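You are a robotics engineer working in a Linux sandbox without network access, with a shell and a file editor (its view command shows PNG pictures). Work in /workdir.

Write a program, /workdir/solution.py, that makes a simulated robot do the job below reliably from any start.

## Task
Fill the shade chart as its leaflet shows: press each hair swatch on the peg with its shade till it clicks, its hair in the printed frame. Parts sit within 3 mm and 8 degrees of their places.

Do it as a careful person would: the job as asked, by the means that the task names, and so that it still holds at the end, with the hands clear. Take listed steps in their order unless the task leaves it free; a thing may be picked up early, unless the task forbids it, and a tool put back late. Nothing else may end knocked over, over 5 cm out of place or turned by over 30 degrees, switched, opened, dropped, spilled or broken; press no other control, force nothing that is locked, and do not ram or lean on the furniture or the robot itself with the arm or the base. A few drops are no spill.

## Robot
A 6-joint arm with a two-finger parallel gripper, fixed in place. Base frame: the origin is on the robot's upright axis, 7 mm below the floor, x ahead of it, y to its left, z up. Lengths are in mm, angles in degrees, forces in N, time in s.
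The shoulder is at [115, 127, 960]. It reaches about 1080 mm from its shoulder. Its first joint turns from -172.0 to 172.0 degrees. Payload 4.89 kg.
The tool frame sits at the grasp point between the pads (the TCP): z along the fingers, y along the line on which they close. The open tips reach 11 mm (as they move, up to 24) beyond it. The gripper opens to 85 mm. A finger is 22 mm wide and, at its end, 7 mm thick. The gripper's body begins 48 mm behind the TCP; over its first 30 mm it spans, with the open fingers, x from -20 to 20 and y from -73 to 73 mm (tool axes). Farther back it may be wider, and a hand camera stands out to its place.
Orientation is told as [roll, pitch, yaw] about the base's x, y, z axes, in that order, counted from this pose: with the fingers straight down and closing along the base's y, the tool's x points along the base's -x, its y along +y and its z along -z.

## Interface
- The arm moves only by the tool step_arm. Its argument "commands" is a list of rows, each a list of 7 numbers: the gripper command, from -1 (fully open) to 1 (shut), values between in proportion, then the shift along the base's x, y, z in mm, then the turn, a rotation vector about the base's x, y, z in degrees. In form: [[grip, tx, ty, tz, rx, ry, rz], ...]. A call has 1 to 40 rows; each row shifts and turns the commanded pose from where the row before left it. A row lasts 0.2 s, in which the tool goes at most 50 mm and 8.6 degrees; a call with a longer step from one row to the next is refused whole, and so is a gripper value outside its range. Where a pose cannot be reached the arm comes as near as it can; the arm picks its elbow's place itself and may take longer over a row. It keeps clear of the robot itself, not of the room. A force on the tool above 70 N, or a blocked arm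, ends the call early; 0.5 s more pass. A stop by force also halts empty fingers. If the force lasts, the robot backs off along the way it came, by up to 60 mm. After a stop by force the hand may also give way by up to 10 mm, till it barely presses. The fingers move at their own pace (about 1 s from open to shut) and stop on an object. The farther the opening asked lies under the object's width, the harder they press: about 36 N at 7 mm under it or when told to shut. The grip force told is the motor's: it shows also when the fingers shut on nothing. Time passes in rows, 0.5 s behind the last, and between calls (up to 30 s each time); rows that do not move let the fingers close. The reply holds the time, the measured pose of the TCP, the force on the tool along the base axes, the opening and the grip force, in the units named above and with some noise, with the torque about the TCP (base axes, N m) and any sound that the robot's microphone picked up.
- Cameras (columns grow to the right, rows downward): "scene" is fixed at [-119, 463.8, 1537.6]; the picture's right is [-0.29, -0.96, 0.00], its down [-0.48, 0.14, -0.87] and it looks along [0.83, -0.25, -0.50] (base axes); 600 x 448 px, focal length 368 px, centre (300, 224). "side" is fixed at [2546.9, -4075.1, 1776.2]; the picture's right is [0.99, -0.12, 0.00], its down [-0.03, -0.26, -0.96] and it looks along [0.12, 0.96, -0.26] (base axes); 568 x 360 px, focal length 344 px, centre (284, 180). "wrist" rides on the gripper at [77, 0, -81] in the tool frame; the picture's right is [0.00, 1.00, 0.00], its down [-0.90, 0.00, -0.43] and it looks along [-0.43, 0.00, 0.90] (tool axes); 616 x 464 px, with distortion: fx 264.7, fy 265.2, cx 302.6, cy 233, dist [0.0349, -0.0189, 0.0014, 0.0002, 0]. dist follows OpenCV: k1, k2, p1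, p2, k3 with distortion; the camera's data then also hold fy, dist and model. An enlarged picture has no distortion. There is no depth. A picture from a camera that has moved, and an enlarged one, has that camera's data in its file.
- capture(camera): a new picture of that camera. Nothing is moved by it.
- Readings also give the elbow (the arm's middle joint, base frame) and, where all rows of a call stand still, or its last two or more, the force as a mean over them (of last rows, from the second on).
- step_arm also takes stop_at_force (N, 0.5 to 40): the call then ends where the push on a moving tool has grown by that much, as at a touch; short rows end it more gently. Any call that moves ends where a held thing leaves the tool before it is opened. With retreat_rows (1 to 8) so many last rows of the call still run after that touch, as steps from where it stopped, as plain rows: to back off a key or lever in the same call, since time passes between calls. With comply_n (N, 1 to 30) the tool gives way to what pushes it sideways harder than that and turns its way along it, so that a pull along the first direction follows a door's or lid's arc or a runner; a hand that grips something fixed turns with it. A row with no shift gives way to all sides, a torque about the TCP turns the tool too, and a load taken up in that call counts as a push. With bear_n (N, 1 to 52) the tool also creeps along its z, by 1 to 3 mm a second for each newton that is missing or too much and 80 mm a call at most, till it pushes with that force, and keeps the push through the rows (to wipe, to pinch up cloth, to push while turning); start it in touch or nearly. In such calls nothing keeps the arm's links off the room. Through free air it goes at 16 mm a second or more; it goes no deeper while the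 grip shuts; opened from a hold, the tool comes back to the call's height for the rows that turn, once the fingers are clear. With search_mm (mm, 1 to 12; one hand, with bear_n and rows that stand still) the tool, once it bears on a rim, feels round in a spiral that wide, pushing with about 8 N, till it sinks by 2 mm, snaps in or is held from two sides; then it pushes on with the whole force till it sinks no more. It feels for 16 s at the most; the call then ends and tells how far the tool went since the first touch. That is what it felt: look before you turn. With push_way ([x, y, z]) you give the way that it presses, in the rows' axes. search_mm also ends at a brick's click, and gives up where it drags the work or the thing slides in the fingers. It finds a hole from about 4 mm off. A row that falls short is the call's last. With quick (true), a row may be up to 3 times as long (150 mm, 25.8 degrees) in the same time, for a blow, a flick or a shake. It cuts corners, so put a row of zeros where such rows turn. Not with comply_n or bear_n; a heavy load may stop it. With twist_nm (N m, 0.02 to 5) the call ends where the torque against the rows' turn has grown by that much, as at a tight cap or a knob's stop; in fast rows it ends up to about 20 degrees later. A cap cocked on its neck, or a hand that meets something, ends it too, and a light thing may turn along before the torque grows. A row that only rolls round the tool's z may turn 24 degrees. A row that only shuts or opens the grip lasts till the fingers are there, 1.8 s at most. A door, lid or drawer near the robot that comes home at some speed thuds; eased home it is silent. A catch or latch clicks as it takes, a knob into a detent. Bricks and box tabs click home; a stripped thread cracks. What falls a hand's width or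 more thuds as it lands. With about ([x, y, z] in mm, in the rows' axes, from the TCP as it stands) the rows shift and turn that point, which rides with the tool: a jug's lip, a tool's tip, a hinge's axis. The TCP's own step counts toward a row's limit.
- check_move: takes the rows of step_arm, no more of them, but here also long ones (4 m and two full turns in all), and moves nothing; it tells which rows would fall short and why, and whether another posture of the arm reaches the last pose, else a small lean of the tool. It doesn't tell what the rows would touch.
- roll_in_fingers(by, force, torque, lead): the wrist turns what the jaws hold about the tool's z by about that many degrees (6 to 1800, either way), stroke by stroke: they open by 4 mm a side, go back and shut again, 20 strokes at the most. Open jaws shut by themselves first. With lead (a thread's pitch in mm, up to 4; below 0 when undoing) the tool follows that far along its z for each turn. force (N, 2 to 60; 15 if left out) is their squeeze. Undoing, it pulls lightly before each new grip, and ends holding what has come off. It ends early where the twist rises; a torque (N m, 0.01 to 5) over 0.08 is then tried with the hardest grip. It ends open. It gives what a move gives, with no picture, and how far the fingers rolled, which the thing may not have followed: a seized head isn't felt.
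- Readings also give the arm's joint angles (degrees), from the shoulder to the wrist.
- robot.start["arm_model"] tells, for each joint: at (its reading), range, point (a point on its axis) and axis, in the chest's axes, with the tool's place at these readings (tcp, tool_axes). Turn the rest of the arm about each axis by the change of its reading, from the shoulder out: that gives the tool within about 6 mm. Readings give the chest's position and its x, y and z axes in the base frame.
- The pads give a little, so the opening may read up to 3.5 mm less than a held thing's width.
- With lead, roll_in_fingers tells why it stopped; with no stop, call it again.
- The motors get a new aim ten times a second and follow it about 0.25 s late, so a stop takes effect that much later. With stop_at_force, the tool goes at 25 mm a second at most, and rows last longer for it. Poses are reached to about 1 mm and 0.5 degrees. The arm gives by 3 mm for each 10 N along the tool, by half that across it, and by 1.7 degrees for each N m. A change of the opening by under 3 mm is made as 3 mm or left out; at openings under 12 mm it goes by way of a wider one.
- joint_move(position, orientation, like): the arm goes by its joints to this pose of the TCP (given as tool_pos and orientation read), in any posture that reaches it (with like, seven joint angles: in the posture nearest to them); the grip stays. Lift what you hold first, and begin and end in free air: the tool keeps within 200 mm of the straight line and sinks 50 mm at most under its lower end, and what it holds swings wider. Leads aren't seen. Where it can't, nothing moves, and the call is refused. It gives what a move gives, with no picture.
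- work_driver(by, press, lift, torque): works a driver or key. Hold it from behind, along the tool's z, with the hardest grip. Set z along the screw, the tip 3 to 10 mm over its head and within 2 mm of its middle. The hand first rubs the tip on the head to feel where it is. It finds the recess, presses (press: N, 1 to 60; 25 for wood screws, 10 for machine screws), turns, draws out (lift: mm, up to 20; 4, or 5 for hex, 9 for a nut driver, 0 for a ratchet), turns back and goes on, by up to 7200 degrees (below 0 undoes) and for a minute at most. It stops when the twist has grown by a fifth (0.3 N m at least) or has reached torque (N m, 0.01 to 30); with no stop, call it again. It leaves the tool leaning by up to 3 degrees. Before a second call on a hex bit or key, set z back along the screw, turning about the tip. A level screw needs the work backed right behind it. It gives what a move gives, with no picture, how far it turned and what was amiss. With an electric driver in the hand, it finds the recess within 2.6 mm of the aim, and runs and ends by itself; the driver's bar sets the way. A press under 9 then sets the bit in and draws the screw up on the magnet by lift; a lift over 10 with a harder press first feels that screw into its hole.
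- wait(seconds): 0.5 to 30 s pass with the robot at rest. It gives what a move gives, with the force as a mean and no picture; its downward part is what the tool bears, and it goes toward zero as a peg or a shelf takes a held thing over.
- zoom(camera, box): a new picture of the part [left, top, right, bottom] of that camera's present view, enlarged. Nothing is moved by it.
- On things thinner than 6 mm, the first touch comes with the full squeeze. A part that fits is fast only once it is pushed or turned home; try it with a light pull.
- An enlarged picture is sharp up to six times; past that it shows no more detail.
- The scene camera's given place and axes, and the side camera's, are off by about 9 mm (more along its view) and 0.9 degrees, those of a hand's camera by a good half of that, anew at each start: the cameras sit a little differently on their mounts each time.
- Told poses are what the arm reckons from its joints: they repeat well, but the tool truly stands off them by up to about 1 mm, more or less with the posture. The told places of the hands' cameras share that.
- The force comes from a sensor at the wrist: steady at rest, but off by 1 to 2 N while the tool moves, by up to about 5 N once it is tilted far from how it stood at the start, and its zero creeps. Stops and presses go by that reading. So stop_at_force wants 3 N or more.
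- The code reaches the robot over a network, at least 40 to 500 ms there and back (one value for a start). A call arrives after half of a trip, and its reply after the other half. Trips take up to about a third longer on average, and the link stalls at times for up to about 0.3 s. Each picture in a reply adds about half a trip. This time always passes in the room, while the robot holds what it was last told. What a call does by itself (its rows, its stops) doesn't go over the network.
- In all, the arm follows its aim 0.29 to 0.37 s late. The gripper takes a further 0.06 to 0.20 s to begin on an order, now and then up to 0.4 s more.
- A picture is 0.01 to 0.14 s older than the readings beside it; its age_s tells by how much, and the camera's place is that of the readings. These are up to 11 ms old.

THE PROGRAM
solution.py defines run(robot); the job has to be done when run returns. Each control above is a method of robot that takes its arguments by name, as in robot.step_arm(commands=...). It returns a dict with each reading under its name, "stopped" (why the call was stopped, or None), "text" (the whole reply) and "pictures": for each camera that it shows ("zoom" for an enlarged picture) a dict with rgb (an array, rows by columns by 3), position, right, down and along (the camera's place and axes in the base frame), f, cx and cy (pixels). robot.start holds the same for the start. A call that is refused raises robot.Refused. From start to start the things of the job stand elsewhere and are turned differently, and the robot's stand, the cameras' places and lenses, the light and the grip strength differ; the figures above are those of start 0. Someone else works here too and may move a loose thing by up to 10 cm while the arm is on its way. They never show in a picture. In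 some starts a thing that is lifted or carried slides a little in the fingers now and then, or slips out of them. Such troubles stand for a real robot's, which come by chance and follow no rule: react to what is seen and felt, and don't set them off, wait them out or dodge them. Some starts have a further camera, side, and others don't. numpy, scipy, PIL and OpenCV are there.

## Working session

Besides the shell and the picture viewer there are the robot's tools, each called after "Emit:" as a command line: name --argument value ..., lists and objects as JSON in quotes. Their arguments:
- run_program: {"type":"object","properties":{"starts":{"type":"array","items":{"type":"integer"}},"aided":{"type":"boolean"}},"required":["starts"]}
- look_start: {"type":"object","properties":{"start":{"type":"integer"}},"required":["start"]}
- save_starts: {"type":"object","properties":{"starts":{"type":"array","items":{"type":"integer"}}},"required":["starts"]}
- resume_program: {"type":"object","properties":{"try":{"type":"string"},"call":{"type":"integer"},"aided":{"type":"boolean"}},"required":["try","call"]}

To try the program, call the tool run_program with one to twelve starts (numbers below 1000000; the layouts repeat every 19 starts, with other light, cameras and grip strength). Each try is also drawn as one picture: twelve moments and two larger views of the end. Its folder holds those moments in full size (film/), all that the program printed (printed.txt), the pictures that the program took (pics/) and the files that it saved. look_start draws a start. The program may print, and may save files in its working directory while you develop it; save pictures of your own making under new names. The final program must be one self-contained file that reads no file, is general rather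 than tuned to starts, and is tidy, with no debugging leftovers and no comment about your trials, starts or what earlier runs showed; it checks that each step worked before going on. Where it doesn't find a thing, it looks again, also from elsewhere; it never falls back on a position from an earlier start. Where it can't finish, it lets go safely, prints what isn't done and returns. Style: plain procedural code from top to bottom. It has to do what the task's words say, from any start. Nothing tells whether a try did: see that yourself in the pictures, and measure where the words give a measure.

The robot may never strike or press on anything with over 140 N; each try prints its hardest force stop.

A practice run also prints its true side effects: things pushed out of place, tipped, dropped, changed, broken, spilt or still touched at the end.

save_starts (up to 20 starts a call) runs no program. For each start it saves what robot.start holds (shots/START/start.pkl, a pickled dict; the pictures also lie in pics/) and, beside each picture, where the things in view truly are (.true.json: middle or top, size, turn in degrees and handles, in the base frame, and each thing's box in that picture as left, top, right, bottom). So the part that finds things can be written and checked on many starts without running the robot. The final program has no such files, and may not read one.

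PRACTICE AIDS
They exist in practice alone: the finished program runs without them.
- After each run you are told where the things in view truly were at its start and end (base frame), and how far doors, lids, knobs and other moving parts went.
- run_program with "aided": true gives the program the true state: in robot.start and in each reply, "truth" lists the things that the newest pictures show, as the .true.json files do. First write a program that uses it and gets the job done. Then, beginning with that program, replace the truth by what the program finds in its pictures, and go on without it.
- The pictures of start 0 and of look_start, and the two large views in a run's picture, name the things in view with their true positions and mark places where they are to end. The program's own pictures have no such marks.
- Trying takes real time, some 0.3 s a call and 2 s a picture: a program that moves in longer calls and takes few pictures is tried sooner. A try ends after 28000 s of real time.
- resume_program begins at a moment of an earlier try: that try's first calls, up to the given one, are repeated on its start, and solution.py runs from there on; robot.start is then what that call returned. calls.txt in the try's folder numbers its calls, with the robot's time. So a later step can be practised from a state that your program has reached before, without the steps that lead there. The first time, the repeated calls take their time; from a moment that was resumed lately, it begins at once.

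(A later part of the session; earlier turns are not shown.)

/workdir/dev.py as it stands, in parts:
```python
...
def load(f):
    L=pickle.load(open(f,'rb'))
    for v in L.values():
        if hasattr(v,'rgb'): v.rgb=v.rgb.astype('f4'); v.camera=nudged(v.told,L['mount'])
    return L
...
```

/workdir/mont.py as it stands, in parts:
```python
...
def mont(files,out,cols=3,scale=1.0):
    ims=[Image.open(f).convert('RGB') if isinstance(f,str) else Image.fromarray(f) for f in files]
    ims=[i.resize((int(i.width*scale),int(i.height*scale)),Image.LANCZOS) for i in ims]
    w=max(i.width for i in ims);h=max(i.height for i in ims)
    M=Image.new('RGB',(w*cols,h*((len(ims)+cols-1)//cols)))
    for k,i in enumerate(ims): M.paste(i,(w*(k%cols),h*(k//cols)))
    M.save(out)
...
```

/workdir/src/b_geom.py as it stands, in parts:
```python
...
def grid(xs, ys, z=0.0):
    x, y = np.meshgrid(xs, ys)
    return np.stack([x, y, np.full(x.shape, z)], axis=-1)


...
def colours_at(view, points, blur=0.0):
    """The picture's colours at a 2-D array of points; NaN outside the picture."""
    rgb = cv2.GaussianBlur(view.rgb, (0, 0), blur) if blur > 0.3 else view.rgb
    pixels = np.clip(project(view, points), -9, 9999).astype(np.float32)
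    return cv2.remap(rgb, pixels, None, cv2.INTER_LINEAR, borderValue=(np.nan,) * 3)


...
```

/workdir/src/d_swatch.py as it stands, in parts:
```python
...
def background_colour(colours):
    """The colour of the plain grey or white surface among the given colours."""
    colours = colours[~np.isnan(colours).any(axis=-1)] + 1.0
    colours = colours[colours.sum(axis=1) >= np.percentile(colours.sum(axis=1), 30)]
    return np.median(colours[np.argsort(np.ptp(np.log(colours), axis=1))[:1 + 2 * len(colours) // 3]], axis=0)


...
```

```bash
cd /workdir && cat src/d_swatch.py src/f_move.py
```

```text
# ---------------------------------------------------------------- the swatches

def hair_section(y):
    return [np.interp(y, HAIR[:, 0], HAIR[:, column]) for column in (1, 2)]


def hair_surface(y, angle):
    width, thickness = hair_section(y)
    return np.stack(np.broadcast_arrays(width * np.cos(angle), y, HAIR_MIDDLE[2] + thickness * np.sin(angle)), axis=-1)


def hair_outline(eye):
    """Points on the hair's outline and root as seen from eye, and the directions across the outline there."""
    y, angle = np.meshgrid(np.arange(-56.5, -11.0, 2.0), np.radians(np.arange(0, 360, 3)), indexing="ij")
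    points = hair_surface(y, angle)
    normals = unit(np.cross(hair_surface(y + 0.1, angle) - points, hair_surface(y, angle + 0.01) - points))
    facing = ((eye - points) * normals).sum(axis=-1) > 0
    rim = facing != np.roll(facing, 1, axis=1)
    around = np.radians(np.arange(0, 360, 15))
    root = hair_surface(HAIR[-1, 0], around)
    root_normals = unit(np.cross(eye - root, hair_surface(HAIR[-1, 0], around + 0.01) - root))
    shows = facing[-1, ::5] & (unit(eye)[1] < -0.3)
    tip = hair_surface(HAIR[0, 0], np.radians([50, 70, 90, 110, 130]) * np.sign((HAIR[0, 0] - eye[1]) * -eye[2]))
    return (np.vstack([points[rim], root[shows], tip]),
            np.vstack([normals[rim], root_normals[shows], np.tile([0.0, -1.0, 0.0], (len(tip), 1))]))


def block_outline(eye):
    """Points on the block's outline as seen from eye, and the outward directions there."""
    points, normals = [], []
    for along, first, second in (np.roll(np.eye(3), k, axis=0) for k in range(3)):
        for a, b in ((first, second), (first, -second), (-first, second), (-first, -second)):
            edge = (a + b) * (BLOCK_HALF - BLOCK_ROUNDING)
            if ((eye - edge) @ a > 0) != ((eye - edge) @ b > 0):
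                normal = unit(np.cross(along, eye - edge))
                normal *= np.sign(normal @ (a + b))
                points += [edge + BLOCK_ROUNDING * normal + t * along * BLOCK_HALF for t in np.linspace(-0.8, 0.8, 9)]
                normals += [normal] * 9
    return np.array(points), np.array(normals)


def inside_swatch(points):
    width, thickness = hair_section(points[..., 1])
    in_hair = np.hypot(points[..., 0] / width, (points[..., 2] - HAIR_MIDDLE[2]) / thickness) < 0.95
    in_block = (np.abs(points) < BLOCK_HALF - 0.6).all(axis=-1)
    return in_block | (in_hair & (points[..., 1] > HAIR[0, 0] + 1) & (points[..., 1] < 0))


def find_outline(view, swatch, within):
    """Look for the nearest clear edge across each visible point of a swatch's expected outline."""
    eye = to_local(swatch, view.camera[0])
    block, hair = block_outline(eye), hair_outline(eye)
    points, normals = np.vstack([block[0], hair[0]]), np.vstack([block[1], hair[1]])
    on_block = np.arange(len(points)) < len(block[0])
    sight = unit(eye - points)
    shows = ~inside_swatch(points[:, None] + sight[:, None] * np.arange(2.0, 60.0, 2.0)[:, None]).any(axis=1)
    normals = unit(normals - sight * (normals * sight).sum(axis=1, keepdims=True))
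    points, normals, on_block = points[shows], normals[shows], on_block[shows]

    scale = pixels_per_mm(view, swatch[0])
    pixels = project(view, to_base(swatch, points))
    across = project(view, to_base(swatch, points + normals)) - pixels
    along = project(view, to_base(swatch, points + np.cross(normals, sight[shows]))) - pixels
    step = max(0.4, within / 3, 1.5 / scale) / 5
    offsets = step * np.arange(-int(within / step) - 6, int(within / step) + 7)
    scans = pixels[:, None] + across[:, None] * offsets[:, None]
    rgb = np.mean([cv2.remap(view.rgb, (scans + t * along[:, None]).astype(np.float32), None, cv2.INTER_LINEAR,
                             borderValue=(np.nan,) * 3) for t in np.linspace(-0.8, 0.8, 7)], axis=0)
    grey = rgb.mean(axis=2, keepdims=True)
    # Brightness counts for less on the hair, whose strands are light and dark.
    brightness = grey / (grey.mean(axis=1, keepdims=True) + 20.0) * np.where(on_block, 1.0, 0.4)[:, None, None]
    tones = np.concatenate([brightness, 3.0 * (rgb - grey) / (grey + 20.0)], axis=2)
    count = len(offsets) - 10
    change = sum(tones[:, k:k + count] - tones[:, 10 - k:10 - k + count] for k in (0, 1, 2, 2, 3, 3, 4, 4)) / 8
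    contrast = np.nan_to_num(np.linalg.norm(change, axis=2))
    before, here, after = contrast[:, :-2], contrast[:, 1:-1], contrast[:, 2:]
    # Edges that are dark on the block's side count for little: they are mostly its printed code.
    enough = np.where(on_block[:, None], np.where(change[:, 1:-1, 0] < 0, 0.1, 0.25), 0.6)
    merit = np.minimum(here, enough) * (1 - 0.5 * (offsets[6:-6] / within) ** 2) * (here >= np.maximum(before, after))
    pick = np.arange(len(points)), merit.argmax(axis=1)
    fraction = (after - before)[pick] / np.maximum(2 * (2 * here - before - after)[pick], 1e-6)
    offset = offsets[6:-6][pick[1]] + step * np.clip(fraction, -0.5, 0.5)
    return SimpleNamespace(points=points, on_block=on_block, pixels=pixels + across * offset[:, None],
                           normals=unit(along)[:, ::-1] * (1, -1) / scale, weight=np.minimum(merit[pick] / 0.15, 1.0))


def outline_misfits(view, swatch, outline):
    return ((project(view, to_base(swatch, outline.points)) - outline.pixels) * outline.normals).sum(axis=1)


def fit_swatch(views, guess, stiffness, passes=(4.0, 3.0, 1.5, 0.8)):
    """Fit a swatch to its outline. Stiffness holds it to the guess, for each shift and turn in its own axes.

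    Returns the pose and the share of the outline that was found, of the block or the hair, whichever is less.
    """
    step = np.zeros(6)
    for within in passes:
        outlines = [find_outline(view, nudged(guess, step), within) for view in views]
        weight = np.concatenate([outline.weight for outline in outlines])

        def misfits(x):
            pose = nudged(guess, x)
            return np.concatenate([outline_misfits(view, pose, outline) for view, outline in zip(views, outlines)])

        start = misfits(step)
        slopes = np.column_stack([(misfits(step + 0.01 * axis) - start) / 0.01 for axis in np.eye(6)])
        start -= slopes @ step
        for _ in range(6):
            trust = weight / (1 + ((start + slopes @ step) * 4 / within) ** 2)
            step = np.linalg.solve((slopes.T * trust) @ slopes + np.diag(stiffness), -(slopes.T * trust) @ start)
    tolerance = max(0.6, 0.8 / pixels_per_mm(views[0], guess[0]))
    found = (np.abs(misfits(step)) < tolerance) & (weight > 0.3)
    on_block = np.concatenate([outline.on_block for outline in outlines])
    return nudged(guess, step), min(found[part].sum() / max(part.sum(), 10) for part in (on_block, ~on_block))


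def shade_features(colours):
    """Hue, saturation and lightness of colours that are given as a share of the background's."""
    red, green, blue = np.moveaxis(np.log(np.asarray(colours) + 0.03), -1, 0)
    a, b = red - green, (red + green - 2 * blue) / np.sqrt(3)
    return np.degrees(np.arctan2(b, a)), np.hypot(a, b), np.maximum(np.maximum(red, green), blue)


def shade_gap(colours, shade):
    """How unlike a shade the colours are; hair of that shade mostly stays under 1."""
    hue, saturation, lightness = shade_features(colours)
    own_hue, own_saturation, own_lightness = shade_features(CHIP_COLOURS[shade])
    across = np.radians(wrap(hue - own_hue)) * min(own_saturation, 0.4) * np.minimum(saturation / 0.15, 1.0)
    return np.sqrt((across / 0.07) ** 2 + ((saturation - own_saturation) / (0.05 + 0.3 * own_saturation)) ** 2
                   + ((lightness - own_lightness - 0.25) / 0.45) ** 2)


def hair_shade(view, swatch):
    """The shade of the hair at a swatch's pose, or None."""
    hair = colours_at(view, to_base(swatch, HAIR_MIDDLE + grid(np.arange(-3.0, 4.0), np.arange(-14.0, 8.0))))
    ground = colours_at(view, to_base(swatch, HAIR_MIDDLE) + grid(*[np.arange(-45.0, 46.0, 3.0)] * 2))
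    if np.isnan(hair).mean() > 0.5:
        return None
    colour = np.nanmedian(hair, axis=(0, 1)) / background_colour(ground)
    shade = min(CHIP_COLOURS, key=lambda name: shade_gap(colour, name))
    return shade if shade_gap(colour, shade) < 2.2 else None


def background_colour(colours):
    """The colour of the plain grey or white surface among the given colours."""
    colours = colours[~np.isnan(colours).any(axis=-1)] + 1.0
    colours = colours[colours.sum(axis=1) >= np.percentile(colours.sum(axis=1), 30)]
    return np.median(colours[np.argsort(np.ptp(np.log(colours), axis=1))[:1 + 2 * len(colours) // 3]], axis=0)


def spot_hairs(view, near, radius, ground, shades):
    """Places within a radius of a point that look like hair: for each shade, (score, middle, bearing) triples."""
    span = np.arange(-radius - 36.0, radius + 37.0, 2.0)
    points = near + grid(span, span)
    flat = colours_at(view, points, 0.7 * pixels_per_mm(view, near)) / ground
    patch = grid(*[np.arange(-34.0, 35.0, 2.0)] * 2)
    angles = np.arange(0, 180, 10)
    stencils = []
    for angle in angles:
        local = patch @ turn(UP * angle)
        core = np.hypot(local[..., 0] / 25, local[..., 1] / 9) < 1
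        margin = np.hypot(local[..., 0] / 29, local[..., 1] / 12.5) < 1
        ring = (np.hypot(local[..., 0] / 34, local[..., 1] / 20) < 1) & ~margin
        stencils.append((core / core.sum() - ring / ring.sum()).astype(np.float32))
    spots = {}
    for shade in shades:
        likeness = np.nan_to_num(np.clip(2.0 - 1.2 * shade_gap(flat, shade), 0, 1)).astype(np.float32)
        scores = np.array([cv2.filter2D(likeness, -1, stencil) for stencil in stencils])
        best = scores.max(axis=0)
        spots[shade] = []
        while best.max() > 0.2 and len(spots[shade]) < 4:
            row, column = np.unravel_index(best.argmax(), best.shape)
            spots[shade].append((best[row, column], points[row, column], angles[scores[:, row, column].argmax()]))
            best[np.linalg.norm(points - points[row, column], axis=2) < 25] = 0
    return spots


def resting_pose(middle, angle, roll, level):
    """A swatch that lies on a level with its hair's middle over a point, rolled about its length."""
    axes = turn(UP * (angle - 90)) @ turn([REST_PITCH[abs(roll)], 0, 0]) @ turn([0, roll, 0])
    position = middle - axes @ HAIR_MIDDLE
    return np.append(position[:2], level + np.abs(axes[2]) @ (BLOCK_HALF - 1.0) + 1.0), axes


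# ---------------------------------------------------------------- moving

def arm_posture(pose):
    """How far the arm stretches for a tool pose, and the angles of its first and last joints."""
    position, axes = pose
    wrist = position - TOOL_LENGTH * axes[:, 2] - ARM_ROOT
    first = bearing(wrist) - np.degrees(np.arcsin(min(1.0, WRIST_SIDE / np.hypot(*wrist[:2]))))
    side = heading(first + 90)
    link = unit(np.cross(axes[:, 2], side))
    stretch = np.linalg.norm(wrist - WRIST_LINK * link - WRIST_SIDE * side)
    return stretch, first, np.degrees(np.arctan2(axes[:, 1] @ link, -axes[:, 0] @ link))


def outward(point):
    return unit((point - ARM_ROOT) * (1, 1, 0))


def within_reach(pose):
    """The pose, drawn toward the robot as far as it has to be."""
    for _ in range(300):
        if arm_posture(pose)[0] <= MAX_STRETCH + 3:
            break
        pose = shifted(pose, -outward(pose[0]))
    return pose


def tool_axes(yaw, lean=(0, 0, 0)):
    return turn(lean) @ turn(UP * yaw) @ FINGERS_DOWN


def yaw_and_lean(axes):
    pivot = np.cross(-UP, axes[:, 2])
    lean = unit(pivot) * np.degrees(np.arctan2(np.linalg.norm(pivot), -axes[2, 2]))
    return bearing(-turn(-lean) @ axes[:, 0]), lean


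def tool_pose(job):
    axes = Rotation.from_euler("xyz", job.reading["orientation"], degrees=True).as_matrix() @ FINGERS_DOWN
    return np.array(job.reading["tool_pos"]), axes


def path_between(start, goal, stride):
    """The poses from start to goal, one to a row, turning the way round that the last joint allows."""
    (yaw_a, lean_a), (yaw_b, lean_b) = yaw_and_lean(start[1]), yaw_and_lean(goal[1])
    (_, first_a, last_a), (_, first_b, last_b) = arm_posture(start), arm_posture(goal)
    swing = (first_b - last_b) - (first_a - last_a)
    swing += wrap(yaw_b - yaw_a - swing)
    rows = 1 + int(max(np.linalg.norm(goal[0] - start[0]) / stride,
                       np.hypot(swing, np.linalg.norm(lean_b - lean_a)) / 7.0))
    between = [within_reach((start[0] + t * (goal[0] - start[0]),
                             tool_axes(yaw_a + t * swing, lean_a + t * (lean_b - lean_a))))
               for t in np.arange(1, rows) / rows]
    return [start, *between, goal]


def send(job, steps, **options):
    """Run rows of shifts and turns at the present opening. Returns whether all of them ran."""
    grip = 1.0 - 2.0 * job.opening / FULL_OPENING
    rows = [[float(value) for value in (grip, *step)] for step in steps]
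    for first in range(0, len(rows), 40):
        job.reading = job.robot.step_arm(commands=rows[first:first + 40], **options)
        if job.reading["stopped"]:
            return False
    return True


def follow(job, path, **options):
    return send(job, [[*(b[0] - a[0]), *turn_vector(b[1] @ a[1].T)] for a, b in zip(path, path[1:])], **options)


def move(job, goal, stride=40.0, **options):
    return follow(job, path_between(tool_pose(job), goal, stride), **options)


def set_opening(job, opening):
    job.opening = opening
    send(job, [np.zeros(6)])


# ---------------------------------------------------------------- looking

def vantage(point, distance, swing=0.0, tip=0.0):
    """A tool pose from which the camera sees a point well clear of the fingers.

    The tool is swung from facing outward and tipped forward, and leans outward as far as its reach needs.
    """
    for lean in range(0, 60, 2):
        axes = tool_axes(bearing(outward(point)) + swing, lean * np.cross(outward(point), UP)) @ turn([0, -tip, 0])
        pose = point - axes @ (CAMERA_PLACE + distance * CLEAR_SIGHT), axes
        if arm_posture(pose)[0] < MAX_STRETCH - 15:
            break
    return pose


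def look(job, points=None):
    """A picture from the hand camera, enlarged to just hold the points if any are given."""
    lens = job.robot.start["pictures"]["wrist"]
    size = np.array(lens["rgb"].shape[1::-1])
    low, high = np.zeros(2), size
    if points is not None:
        tool = tool_pose(job)
        wide = SimpleNamespace(camera=nudged((to_base(tool, job.camera[0]), tool[1] @ job.camera[1]), job.mount),
                               f=lens["f"], centre=np.array([lens["cx"], lens["cy"]]))
        pixels = np.clip(project(wide, points), 0, size)
        half = size / 2 * np.clip((np.ptp(pixels, axis=0) / size).max(), 0.2, 1.0)
        middle = np.clip((pixels.min(axis=0) + pixels.max(axis=0)) / 2, half, size - half)
        low, high = middle - half, middle + half
    reply = job.robot.zoom(camera="wrist", box=[round(value) for value in (*low, *high)])
    return make_view(reply["pictures"]["zoom"], job.mount)


def corners(pose, half, middle=(0, 0, 0)):
    return to_base(pose, middle + np.array([[x, y, z] for x in (-1, 1) for y in (-1, 1) for z in (-1, 1)]) * half)
```

```bash
cd /workdir && cat dev.py mont.py t4.py t5.py; ls src; sed -n '/^def run/,$p' solution.py
```

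```text
import pickle,time,glob
from mont import mont
exec(''.join(open(f).read() for f in sorted(glob.glob('/workdir/src/[a-y]_*.py'))))
np.set_printoptions(precision=2,suppress=True,linewidth=170)
def load(f):
    L=pickle.load(open(f,'rb'))
    for v in L.values():
        if hasattr(v,'rgb'): v.rgb=v.rgb.astype('f4'); v.camera=nudged(v.told,L['mount'])
    return L
def tpose(s):
    R=turn(UP*s['yaw'])@turn([s['tilt'],0,0]); return np.array(s['centre'])+R[:,1]*25.5,R
def draw(v,P,gain=1.3,half=None):
    im=np.clip(v.rgb*gain,0,255).astype('u1').copy()
    o=find_outline(v,P,.8)
    for p,q,w in zip(project(v,to_base(P,o.points)),o.pixels,o.weight):
        cv2.circle(im,tuple(np.round(p*16).astype(int)),24,(0,255,0) if w>.3 else (255,0,0),-1,cv2.LINE_AA,4)
    return im
import sys
from PIL import Image
def mont(files,out,cols=3,scale=1.0):
    ims=[Image.open(f).convert('RGB') if isinstance(f,str) else Image.fromarray(f) for f in files]
    ims=[i.resize((int(i.width*scale),int(i.height*scale)),Image.LANCZOS) for i in ims]
    w=max(i.width for i in ims);h=max(i.height for i in ims)
    M=Image.new('RGB',(w*cols,h*((len(ims)+cols-1)//cols)))
    for k,i in enumerate(ims): M.paste(i,(w*(k%cols),h*(k//cols)))
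    M.save(out)
if __name__=='__main__':
    mont(sys.argv[4:],sys.argv[1],int(sys.argv[2]),float(sys.argv[3]))
from dev import *
import sys
A=[]
for s in (0,2,5,7):
    L=load(f'runs/011_start{s}/log.pkl'); R=[]
    for k in range(10):
        if f'grasp{k}' not in L: continue
        for n in ('grasp','above'):
            v=L[f'{n}{k}']; t=v.tool; g=L[f'grasp{k}'].tool
            rel=np.array([-1,0,g[0][2]-L['board'][0][2]+5]),FINGERS_DOWN@turn([0,0,-90])@turn([2,0,0])
            G=to_base(t,rel[0]),t[1]@rel[1]
            P,sc=fit_swatch([v],nudged(G,[0,1.5,-2,5,0,0]),[.05,.01,.01,.003,3,1],(4,3,2,1.5,1,1,.6))
            A.append((np.array([*to_local(G,P[0]),turn_vector(G[1].T@P[1])[0],sc]),v,P,(s,k,n)))
E=np.array([a[0] for a in A]); print(np.percentile(E,[0,10,50,90,100],axis=0))
A.sort(key=lambda a:-abs(a[0][3]))
for a in A[:3]: print(a[0],a[3])
mont([draw(a[1],a[2],2)[:,150:470] for a in A[:3]+A[-1:]],'pics/a.png',4,1.45)
from dev import *
for s in (0,6,9,12,17):
    L=load(f'runs/010_start{s}/log.pkl'); T=[t for t in L['T'] if t['name']=='hair swatch']; b=L['board']; tz=b[0][2]-14
    lf=[t for t in L['T'] if t['name']=='shade chart leaflet'][0]
    t=time.time(); sc,P=spot_leaflet(L['cal0'],b[0]-UP*14,bearing(outward(b[0]))-90+np.arange(-60,61,3))
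    print(s,'leaflet',round(sc,2),to_local(P,lf['centre'])-[0,96.5,132.5],round(bearing(P[1][:,0])-lf['yaw'],1),round(time.time()-t,2))
    v=L['high']; t=time.time(); g=background_colour(colours_at(v,b[0]+grid(*[np.arange(-250,251,10.)]*2)))
    S=spot_hairs(v,b[0]-UP*7,500,g,list(CHIP_COLOURS)); print('  t',round(time.time()-t,2),end=' ')
    for n,tr in zip(S,T):
        o=[]
        for sc,m,a in S[n]:
            r=[fit_swatch([v],resting_pose(m,a+d,0,tz),[.01,.01,30,30,30,.003]) for d in (0,180)]
            r.sort(key=lambda x:-x[1])
            o.append(f"{sc:.2f}/{r[0][1]:.1f},{r[1][1]:.1f}/{np.linalg.norm(r[0][0][0]-tpose(tr)[0]):.0f}")
        print(n,*o,end=' | ')
    print(round(time.time()-t,2))
a_head.py
b_geom.py
c_board.py
d_swatch.py
f_move.py
def run(robot):
    np.set_printoptions(precision=2,suppress=True,linewidth=150)
    job=SimpleNamespace(robot=robot,reading=robot.start,mount=np.zeros(6),opening=FULL_OPENING)
    told=make_view(robot.start['pictures']['wrist'],job.mount).told; tool=tool_pose(job)
    job.camera=to_local(tool,told[0]),tool[1].T@told[1]
    T=robot.start['truth']; b=T[0]; c=np.array(b['centre'])+[0,0,3]; board=c,turn(UP*b['yaw']); tz=c[2]-14
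    log={}
    import sys; sys.stdout=open('out.txt','w')
    job.opening=36
    S=[]
    for k,(d,sw,tip) in enumerate([(260,-80,-15),(240,-60,20),(240,60,20),(260,80,-15)]):
        move(job,vantage(c,d,sw,tip)); v=look(job,corners(board,(135,114,0)))
        sc,p=spot_board(v,c,30,[b['yaw']]); p,l=fit_board(v,p); S.append((v,l))
    job.mount,board,e=solve_mount(S,board)
    log['mount']=job.mount; log['board']=board
    move(job,vantage(c,500)); T=robot.capture(camera='wrist')['truth']
    def near(p):
        return min([t for t in job.reading['truth'] if t['name']=='hair swatch'],key=lambda t:np.linalg.norm(t['centre']-p))
    def pose(s): return np.array(s['centre'])+heading(s['yaw']+90)*24.5,turn(UP*s['yaw'])
    def held(n):
        t=tool_pose(job); log[n]=look(job,corners(t,(42,20,8),(22,0,17))); log[n].tool=t; send(job,[np.zeros(6)]); s=near(t[0])
        print('   ',n,to_local(t,s['centre']),s['tilt'],job.reading['width'])
    for k,s in enumerate([t for t in T if t['name']=='hair swatch']):
        P=pose(s); H=P[0]+UP*70,tool_axes(s['yaw']+90); a=arm_posture(H)
        Q=to_base(board,PEGS[k])+UP*26,tool_axes(bearing(board[1][:,1]))
        if not(a[0]<760 and abs(a[2])<170 and arm_posture(Q)[0]<805): continue
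        move(job,H); log[f'hover{k}']=look(job,corners(P,(25,45,10),(0,-25,0))); send(job,[np.zeros(6)])
        s2=near(np.array(s['centre'])); P=pose(s2); print('SW',k,s['centre'],s2['centre'])
        G=np.r_[P[0][:2],tz+26],tool_axes(s2['yaw']+90)
        move(job,shifted(G,UP*60)); move(job,G,15); set_opening(job,0); held(f'grasp{k}')
        move(job,shifted(G,UP*45),15); show('  lift',job.reading)
        move(job,shifted(Q,UP*31)); show('  carry',job.reading)
        move(job,shifted(Q,UP*9.5),8); held(f'above{k}')
        if job.reading['width']>10:
            send(job,[np.zeros(6)]*10,bear_n=35,search_mm=3); show('  search',job.reading); print('   ',to_local(Q,job.reading['tool_pos'])); held(f'pressed{k}')
        set_opening(job,36); move(job,shifted(tool_pose(job),UP*50),15); show('  up',job.reading)
        log[f'after{k}']=look(job,corners((Q[0]-UP*17,board[1]),(25,45,10),(0,-25,0))); send(job,[np.zeros(6)])
        s=near(to_base(board,PEGS[k]+[0,-25,9])); print('   END',to_local(board,s['centre'])-PEGS[k],s['tilt'],s['yaw']-b['yaw'],flush=True)
    for v in log.values():
        if hasattr(v,'rgb'): v.rgb=v.rgb.astype('u1')
    pickle.dump(log,open('log.pkl','wb'))
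```

View /workdir/start0/pics/000_scene.png

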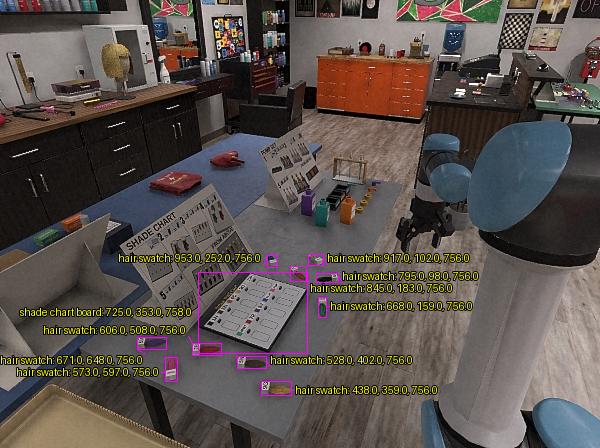

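```bash
cd /workdir && cat > /tmp/x.py <<'E'
from dev import *
ims=[]
for s in (0,6,9,12,17):
    L=load(f'runs/010_start{s}/log.pkl')
    ims+= [L['high'].rgb.astype('u1'),L['cal0'].rgb.astype('u1')]
    print(L['high'].rgb.shape,L['high'].f)
mont(ims[:8],'pics/a.png',4,0.75)
E
PYTHONPATH=. python3 /tmp/x.py; cat reach.py | head -50; ls shots/0 shots/0/pics; cat shots/0/pics/*wrist.true.json | head -60
```

```text
import numpy as np,json,pickle
from base import *
def ik(p,R):
    z=R[:,2]; W=p-242*z-[60,0,960]
    j1=np.arctan2(W[1],W[0])-np.arcsin(134/np.hypot(W[0],W[1]))
    n=np.array([-np.sin(j1),np.cos(j1),0])
    l=np.cross(z,n); l/=np.linalg.norm(l)
    d=np.linalg.norm(W-100*l-134*n)
    j7=np.degrees(np.arctan2(R[:,1]@l,-R[:,0]@l))
    return d,j7,np.degrees(j1)
if __name__=='__main__':
  for s in range(19):
    d=pickle.load(open(f'shots/{s}/start.pkl','rb'))
    T={}
    for c in ['scene','wrist','side']:
        for t in json.load(open(f'shots/{s}/pics/000_{c}.true.json'))['things']: T[tuple(t['centre'])]=t
    T=list(T.values())
    b=[t for t in T if t['name'].endswith('board')][0]; tz=b['foot_top_z'][0]
    out=[]
    def need(q,sy):
        for th in sorted(range(-50,51),key=abs):
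            R=rot_of([0,-th,sy])
            if ik(q-R[:,2]*17,R)[0]<810: return th
    for t in T:
        if t['name']!='hair swatch': continue
        sy=t['yaw']+90; q=np.array(t['centre'])+u(sy)*24.5
        th=need(q,sy); az=np.degrees(np.arctan2(q[1],q[0]-60))
        if th!=0: out.append((int(np.hypot(q[0]-60,q[1])),int(wrap(sy-az)),th))
    pg=[need(np.array(b['centre'])+u(b['yaw'])*x+u(b['yaw']+90)*y+[0,0,40],b['yaw']+90) for y in (62,-34) for x in (-100,-50,0,50,100)]
    lf=[t for t in T if t['name'].endswith('leaflet')]
    p=d['pictures']['wrist'];R=rot_of(d['orientation'])
    print(s,out,pg if any(pg) else '',np.round(R.T@(p['position']-d['tool_pos']),1),np.round(ik(np.array(d['tool_pos']),R)[1]-d['joint angles'][6],1),d['arm_model']['point'][0])
shots/0:
pics
start.pkl

shots/0/pics:
000_scene.json
000_scene.png
000_scene.true.json
000_side.json
000_side.png
000_side.true.json
000_wrist.json
000_wrist.png
000_wrist.true.json
{"time_s": 0.0, "things": [{"name": "shade chart board", "centre": [725.0, 353.0, 758.0], "size": [270.0, 228.0, 22.0], "yaw": -40.0, "tilt": 0, "foot_top_z": [747.0, 769.0], "box": [476, 184, 627, 366]}, {"name": "hair swatch", "centre": [795.0, 98.0, 756.0], "size": [24.0, 69.0, 18.0], "yaw": 171.0, "tilt": 2, "foot_top_z": [746.0, 766.0], "box": [392, 303, 399, 323]}, {"name": "hair swatch", "centre": [528.0, 402.0, 756.0], "size": [24.0, 69.0, 18.0], "yaw": -20.0, "tilt": 2, "foot_top_z": [746.0, 766.0]}, {"name": "hair swatch", "centre": [845.0, 183.0, 756.0], "size": [24.0, 69.0, 18.0], "yaw": -68.0, "tilt": 2, "foot_top_z": [746.0, 766.0], "box": [459, 321, 470, 334]}, {"name": "hair swatch", "centre": [438.0, 359.0, 756.0], "size": [24.0, 69.0, 18.0], "yaw": -20.0, "tilt": 2, "foot_top_z": [746.0, 766.0]}, {"name": "hair swatch",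 "centre": [917.0, 102.0, 756.0], "size": [24.0, 69.0, 18.0], "yaw": 109.0, "tilt": 2, "foot_top_z": [746.0, 766.0], "box": [395, 351, 414, 381]}, {"name": "hair swatch", "centre": [668.0, 159.0, 756.0], "size": [24.0, 69.0, 18.0], "yaw": -107.0, "tilt": 2, "foot_top_z": [746.0, 766.0], "box": [456, 217, 498, 269]}, {"name": "hair swatch", "centre": [606.0, 508.0, 756.0], "size": [24.0, 69.0, 18.0], "yaw": -11.0, "tilt": 2, "foot_top_z": [746.0, 766.0]}, {"name": "hair swatch", "centre": [671.0, 648.0, 756.0], "size": [24.0, 69.0, 18.0], "yaw": -9.0, "tilt": 2, "foot_top_z": [746.0, 766.0]}, {"name": "hair swatch", "centre": [953.0, 252.0, 756.0], "size": [24.0, 69.0, 18.0], "yaw": 91.0, "tilt": 2, "foot_top_z": [746.0, 766.0]}, {"name": "hair swatch", "centre": [573.0, 597.0, 756.0], "size": [24.0, 69.0, 18.0], "yaw": 89.0, "tilt": 2, "foot_top_z": [746.0, 766.0]}]}Traceback (most recent call last):
  File "/tmp/x.py", line 1, in <module>
    from dev import *
  File "/workdir/dev.py", line 3, in <module>
    exec(''.join(open(f).read() for f in sorted(glob.glob('/workdir/src/[a-y]_*.py'))))
    ~~~~^^^^^^^^^^^^^^^^^^^^^^^^^^^^^^^^^^^^^^^^^^^^^^^^^^^^^^^^^^^^^^^^^^^^^^^^^^^^^^^
  File "<string>", line 8, in <module>
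ModuleNotFoundError: No module named 'cv2'
```

```bash
cd /workdir && cp /tmp/x.py t6.py && python3 t6.py; python3 reach.py
```

```text
(462, 616, 3) 259.7
(462, 616, 3) 259.7
(462, 616, 3) 259.7
(462, 616, 3) 259.7
(462, 616, 3) 259.7
0 []  [ 75.2   0.8 -81. ] -0.0 [60.0, 0.0, 0.0]
1 [(944, 102, None)] [0, 0, 3, 7, 13, 0, 0, 0, 0, 0] [ 75.5   0.7 -81.2] -0.1 [60.0, 0.0, 0.0]
2 []  [ 75.3   0.9 -81. ] 0.0 [60.0, 0.0, 0.0]
3 [(918, -176, -1)]  [ 75.    0.8 -81.2] 0.1 [60.0, 0.0, 0.0]
4 [(955, -97, None), (941, -177, -5)]  [ 74.8   0.7 -80.6] 0.1 [60.0, 0.0, 0.0]
5 []  [ 75.2   0.8 -81. ] 0.0 [60.0, 0.0, 0.0]
6 [(962, -173, -10), (965, -155, -12)]  [ 75.2   1.  -81.1] 0.0 [60.0, 0.0, 0.0]
7 []  [ 75.5   0.9 -80.9] -0.1 [60.0, 0.0, 0.0]
8 [(1014, -32, 30)]  [ 75.4   0.6 -81.4] 0.0 [60.0, 0.0, 0.0]
9 [(1054, 13, 39)]  [ 75.6   1.  -81. ] -0.1 [60.0, 0.0, 0.0]
10 [(1018, 27, 29), (978, 37, 18)]  [ 75.3   0.7 -80.8] 0.1 [60.0, 0.0, 0.0]
11 [(976, 71, None), (946, -26, 8)]  [ 74.9   0.8 -80.8] 0.1 [60.0, 0.0, 0.0]
12 [(982, 73, None), (921, -1, 1)] [0, 0, 0, 0, 3, 0, 0, 0, 0, 0] [ 75.3   0.7 -81.2] -0.0 [60.0, 0.0, 0.0]
13 [(1005, -163, -22)]  [ 75.5   0.8 -80.9] -0.1 [60.0, 0.0, 0.0]
14 []  [ 75.3   0.8 -80.8] 0.0 [60.0, 0.0, 0.0]
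15 []  [ 75.2   0.7 -80.9] 0.0 [60.0, 0.0, 0.0]
16 []  [ 75.1   0.9 -81.1] 0.1 [60.0, 0.0, 0.0]
17 [(985, 154, -18)]  [ 75.5   0.6 -80.9] -0.1 [60.0, 0.0, 0.0]
18 []  [ 75.3   0.7 -80.9] -0.1 [60.0, 0.0, 0.0]
```

View /workdir/pics/a.png

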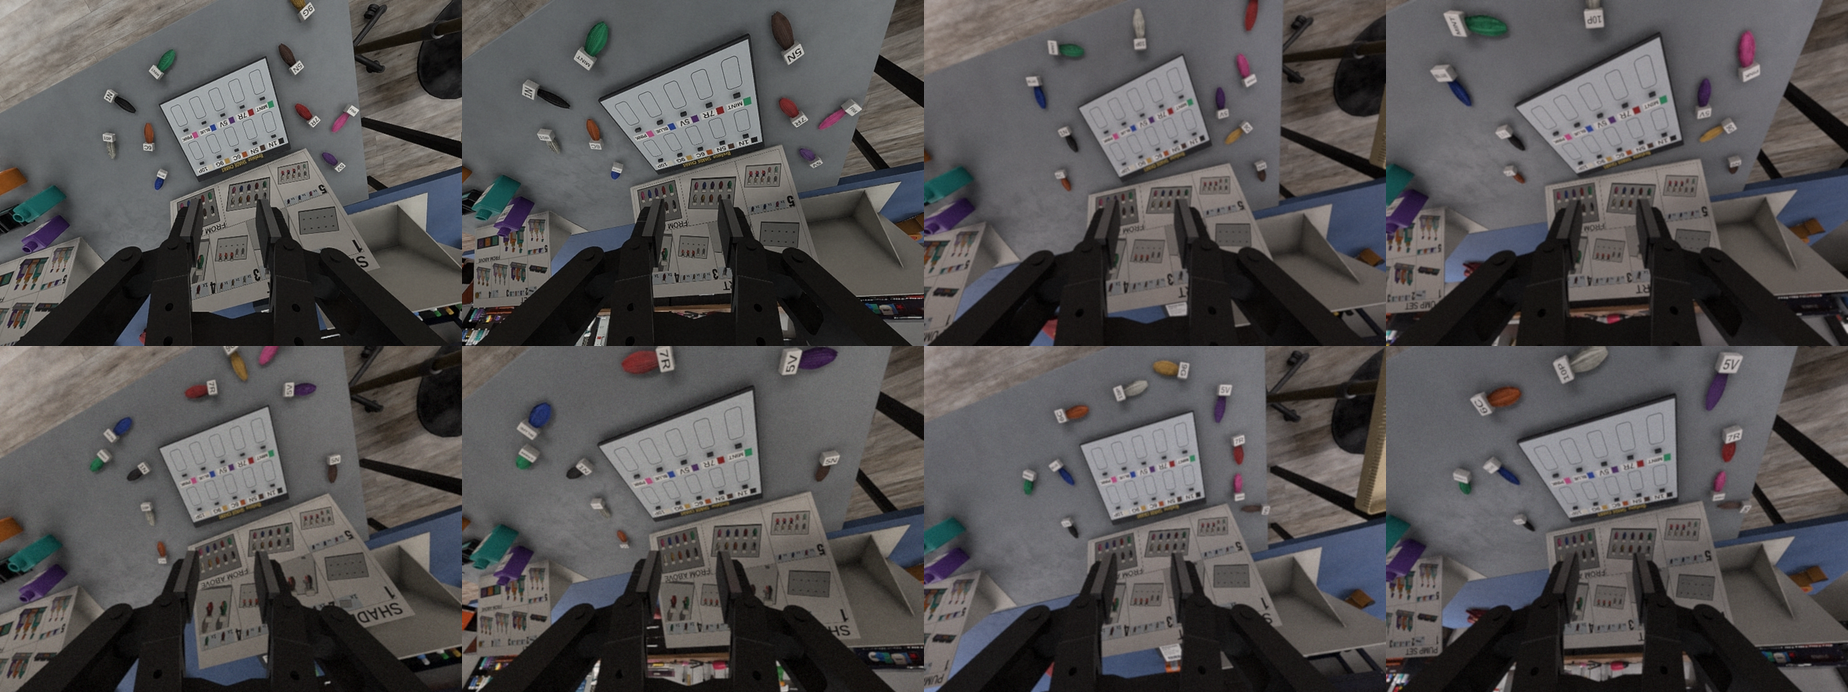

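```bash
cd /workdir && cat > t6.py <<'E'
from dev import *
for s in (0,6,9,12,17):
    L=load(f'runs/010_start{s}/log.pkl'); b=L['board']
    print(s,background_colour(colours_at(L['high'],b[0]+grid(*[np.arange(-250,251,10.)]*2))),*[background_colour(L[k].rgb[::8,::8]).round() for k in L if k.startswith('look')])
E
python3 t6.py; head -c 2500 runs/011_start0/out.txt; grep -n "def show" -A6 base.py; python3 -c "
import pickle;d=pickle.load(open('/workdir/shots/0/start.pkl','rb'));print(d.keys());print(d['arm_model'])"
```

```text
0 [116.37 119.41 120.79] [94. 97. 99.] [109. 112. 114.] [ 96.  99. 101.] [111. 115. 117.] [89. 92. 94.] [94. 96. 98.] [104. 106. 107.] [100. 103. 104.] [ 97. 100. 102.] [89. 90. 92.]
6 [103.05 101.88 105.38] [96. 96. 98.] [92. 91. 95.] [100.  99. 102.] [101. 100. 104.] [93. 92. 95.] [ 99.  99. 102.] [103. 103. 106.] [112. 110. 114.] [102. 101. 104.] [116. 115. 119.]
9 [102.66 102.34 102.49] [101. 101. 102.] [90. 90. 90.] [95. 95. 95.] [91. 91. 92.] [95. 95. 96.] [96. 96. 97.] [93. 93. 94.] [106. 106. 106.] [91. 91. 91.] [101. 101. 101.]
12 [112.75 112.33 116.22] [93. 93. 97.] [94. 93. 96.] [ 97.  97. 101.] [95. 95. 99.] [101. 101. 105.] [102. 102. 107.] [103. 103. 106.] [118. 118. 122.] [100. 100. 104.] [ 99.  98. 101.]
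17 [96.43 96.   97.97] [90. 90. 92.] [103. 104. 106.] [93. 93. 96.] [92. 91. 93.] [87. 87. 89.] [96. 96. 98.] [88. 89. 91.] [89. 89. 91.] [94. 94. 97.] [91. 90. 92.]
SW 0 [795.0, 98.0, 756.0] [795.0, 98.0, 756.0]
    grasp0 [24.19 -0.82 16.66] 1 24.1
  lift 30.5 [791.3, 74.1, 817.9] [-0.3, 0.0, -99.2] [0.4, -0.9, -1.2] 24.1  
  carry 35.8 [687.9, 463.4, 817.5] [0.1, -0.3, 49.9] [0.5, -0.2, -0.5] 24.1  
    above0 [24.27 -1.08 16.34] 1 24.1
  search 41.9 [687.9, 464.0, 786.4] [0.1, 0.9, 49.9] [0.5, -0.4, 2.9] 24.1 stopped in row 10: it sank and bears again, or is held from two sides; the commanded pose is now the measured one ['the tool went since the first touch: [-0.1, 0.3, -5.3]', 'heard: snap', 'stopped in row 10: it sank and bears again, or is held from two sides; the commanded pose is now the measured one']
    [ 0.68 -0.12  1.03]
    pressed0 [24.51 -0.11 16.79] 0 24.1
  up 46.5 [688.1, 464.1, 835.6] [0.1, 0.9, 49.9] [0.3, -0.2, -1.2] 36.0  
   END [  0.14 -25.45   8.57] 0 0.0
SW 1 [528.0, 402.0, 756.0] [528.0, 402.0, 756.0]
    grasp1 [26.14  0.33 17.05] 2 24.1
  lift 58.9 [536.2, 424.8, 817.5] [0.1, 0.1, 70.2] [0.4, 0.3, -0.6] 24.1  
  carry 60.8 [727.4, 432.6, 818.7] [-0.4, -0.2, 49.9] [-0.3, 0.3, -0.8] 24.1  
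    above1 [25.88 -0.23 17.05] 2 24.1
  search 72.3 [726.9, 430.4, 786.7] [0.7, 0.1, 49.2] [-0.4, 1.5, 0.4] 24.1 stopped in row 10: it sank and bears again, or is held from two sides; the commanded pose is now the measured one ['the tool went since the first touch: [0.3, -2.3, -1.3]', 'heard: snap', 'stopped in row 10: it sank and bears again, or is held from two sides; the commanded pose is now the measured one']
    [ 1.39 -1.6   0.73]
    pressed1 [25.7  -0.09 16.75] 1 24.1
  up 76.7 [727.5, 430.1, 836.9] [0.9, -0.3, 49.1] [0.3, -0.1, -0.4] 36.0  
   END [  1.1  -27.11   8.57] 0 -1.0
SW 2 [845.0, 183.0, 756.0] [845.0, 183.0, 756.0]
    grasp2 [25.43  0.3  17.44] 2 24.1
  lift 89.5 [868.3, 192.3, 818.4] [0.0, 0.1, 22.1] [-0.3, -0.3, -0.9] 24.1  
  carry 92.5 [765.8, 399.6, 818.2] [0.3, -0.2, 49.7] [-0.2, -0.4, -0.4] 24.1  
    above2 [24.87  0.3  17.44] 2 24.1
  search 102.3 [764.2, 398.2, 787.4] [-0.3, 0.2, 51.0] [-0.9, -0.6, 2.6] 24.1 stopped in row 10: it sank and bears again, or is held from two sides; the commanded pose is now the measured one ['the tool went since the first touch: [0.3, -2.6, -7.4]', 'heard: snap', 'stopped in row 10: it sank and bears again, or is held from two sides; the commanded pose is now the measured one']
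    [ 2.12 -0.87  0.03]
    pressed2 [25.06  0.6  17.48] 0 24.1
  up 106.9 [764.7, 397.6, 836.7] [-0.3, 0.2, 51.0] [-0.1, 0.1, -0.5] 36.0  
   END [  0.78 -27.24   8.57]20:def show(n,st):
21-    ex=[l for l in st['text'].split('\n') if l.split(':')[0] not in ('time_s','tool_pos','orientation','contact_force','wrist_torque','width','gripper_force','joint angles','elbow','chest position','chest axes',"joints allow a turn about the tool's z of",'mean force')]
22-    print(n,st['time_s'],st['tool_pos'],st['orientation'],st['contact_force'],st['width'],st['stopped'] or '',ex or '')
dict_keys(['stopped', 'text', 'time_s', 'tool_pos', 'orientation', 'contact_force', 'wrist_torque', 'width', 'gripper_force', 'joint angles', 'elbow', 'chest position', 'chest axes', 'pictures', 'arm_model'])
{'at': [-23.32, 6.39, 0.0, 106.15, 112.57, 89.98, -23.29], 'range': [[-170.0, 170.0], [-95.0, 112.0], [0.0, 0.0], [2.0, 164.0], [-66.0, 273.0], [-170.0, 170.0], [-175.0, 175.0]], 'point': [[60.0, 0.0, 0.0], [114.6, 126.7, 0.0], [114.6, 126.7, 0.0], [106.2, -12.3, 422.4], [438.7, -155.6, 272.1], [489.0, -39.0, 272.1], [580.8, -78.6, 172.1]], 'axis': [[0.0, 0.0, 1.0], [0.3959, 0.9183, 0.0], [0.0, 0.0, 0.0], [0.3959, 0.9183, 0.0], [-0.3959, -0.9183, 0.0], [-0.9183, 0.3959, -0.0004], [0.0006, 0.0002, -1.0]], 'slides': [False, False, False, False, False, False, False], 'tcp': [580.9, -78.5, 30.1], 'tool_axes': [[-1.0, 0.0005, -0.0006], [0.0005, 1.0, 0.0002], [0.0006, 0.0002, -1.0]]}
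```

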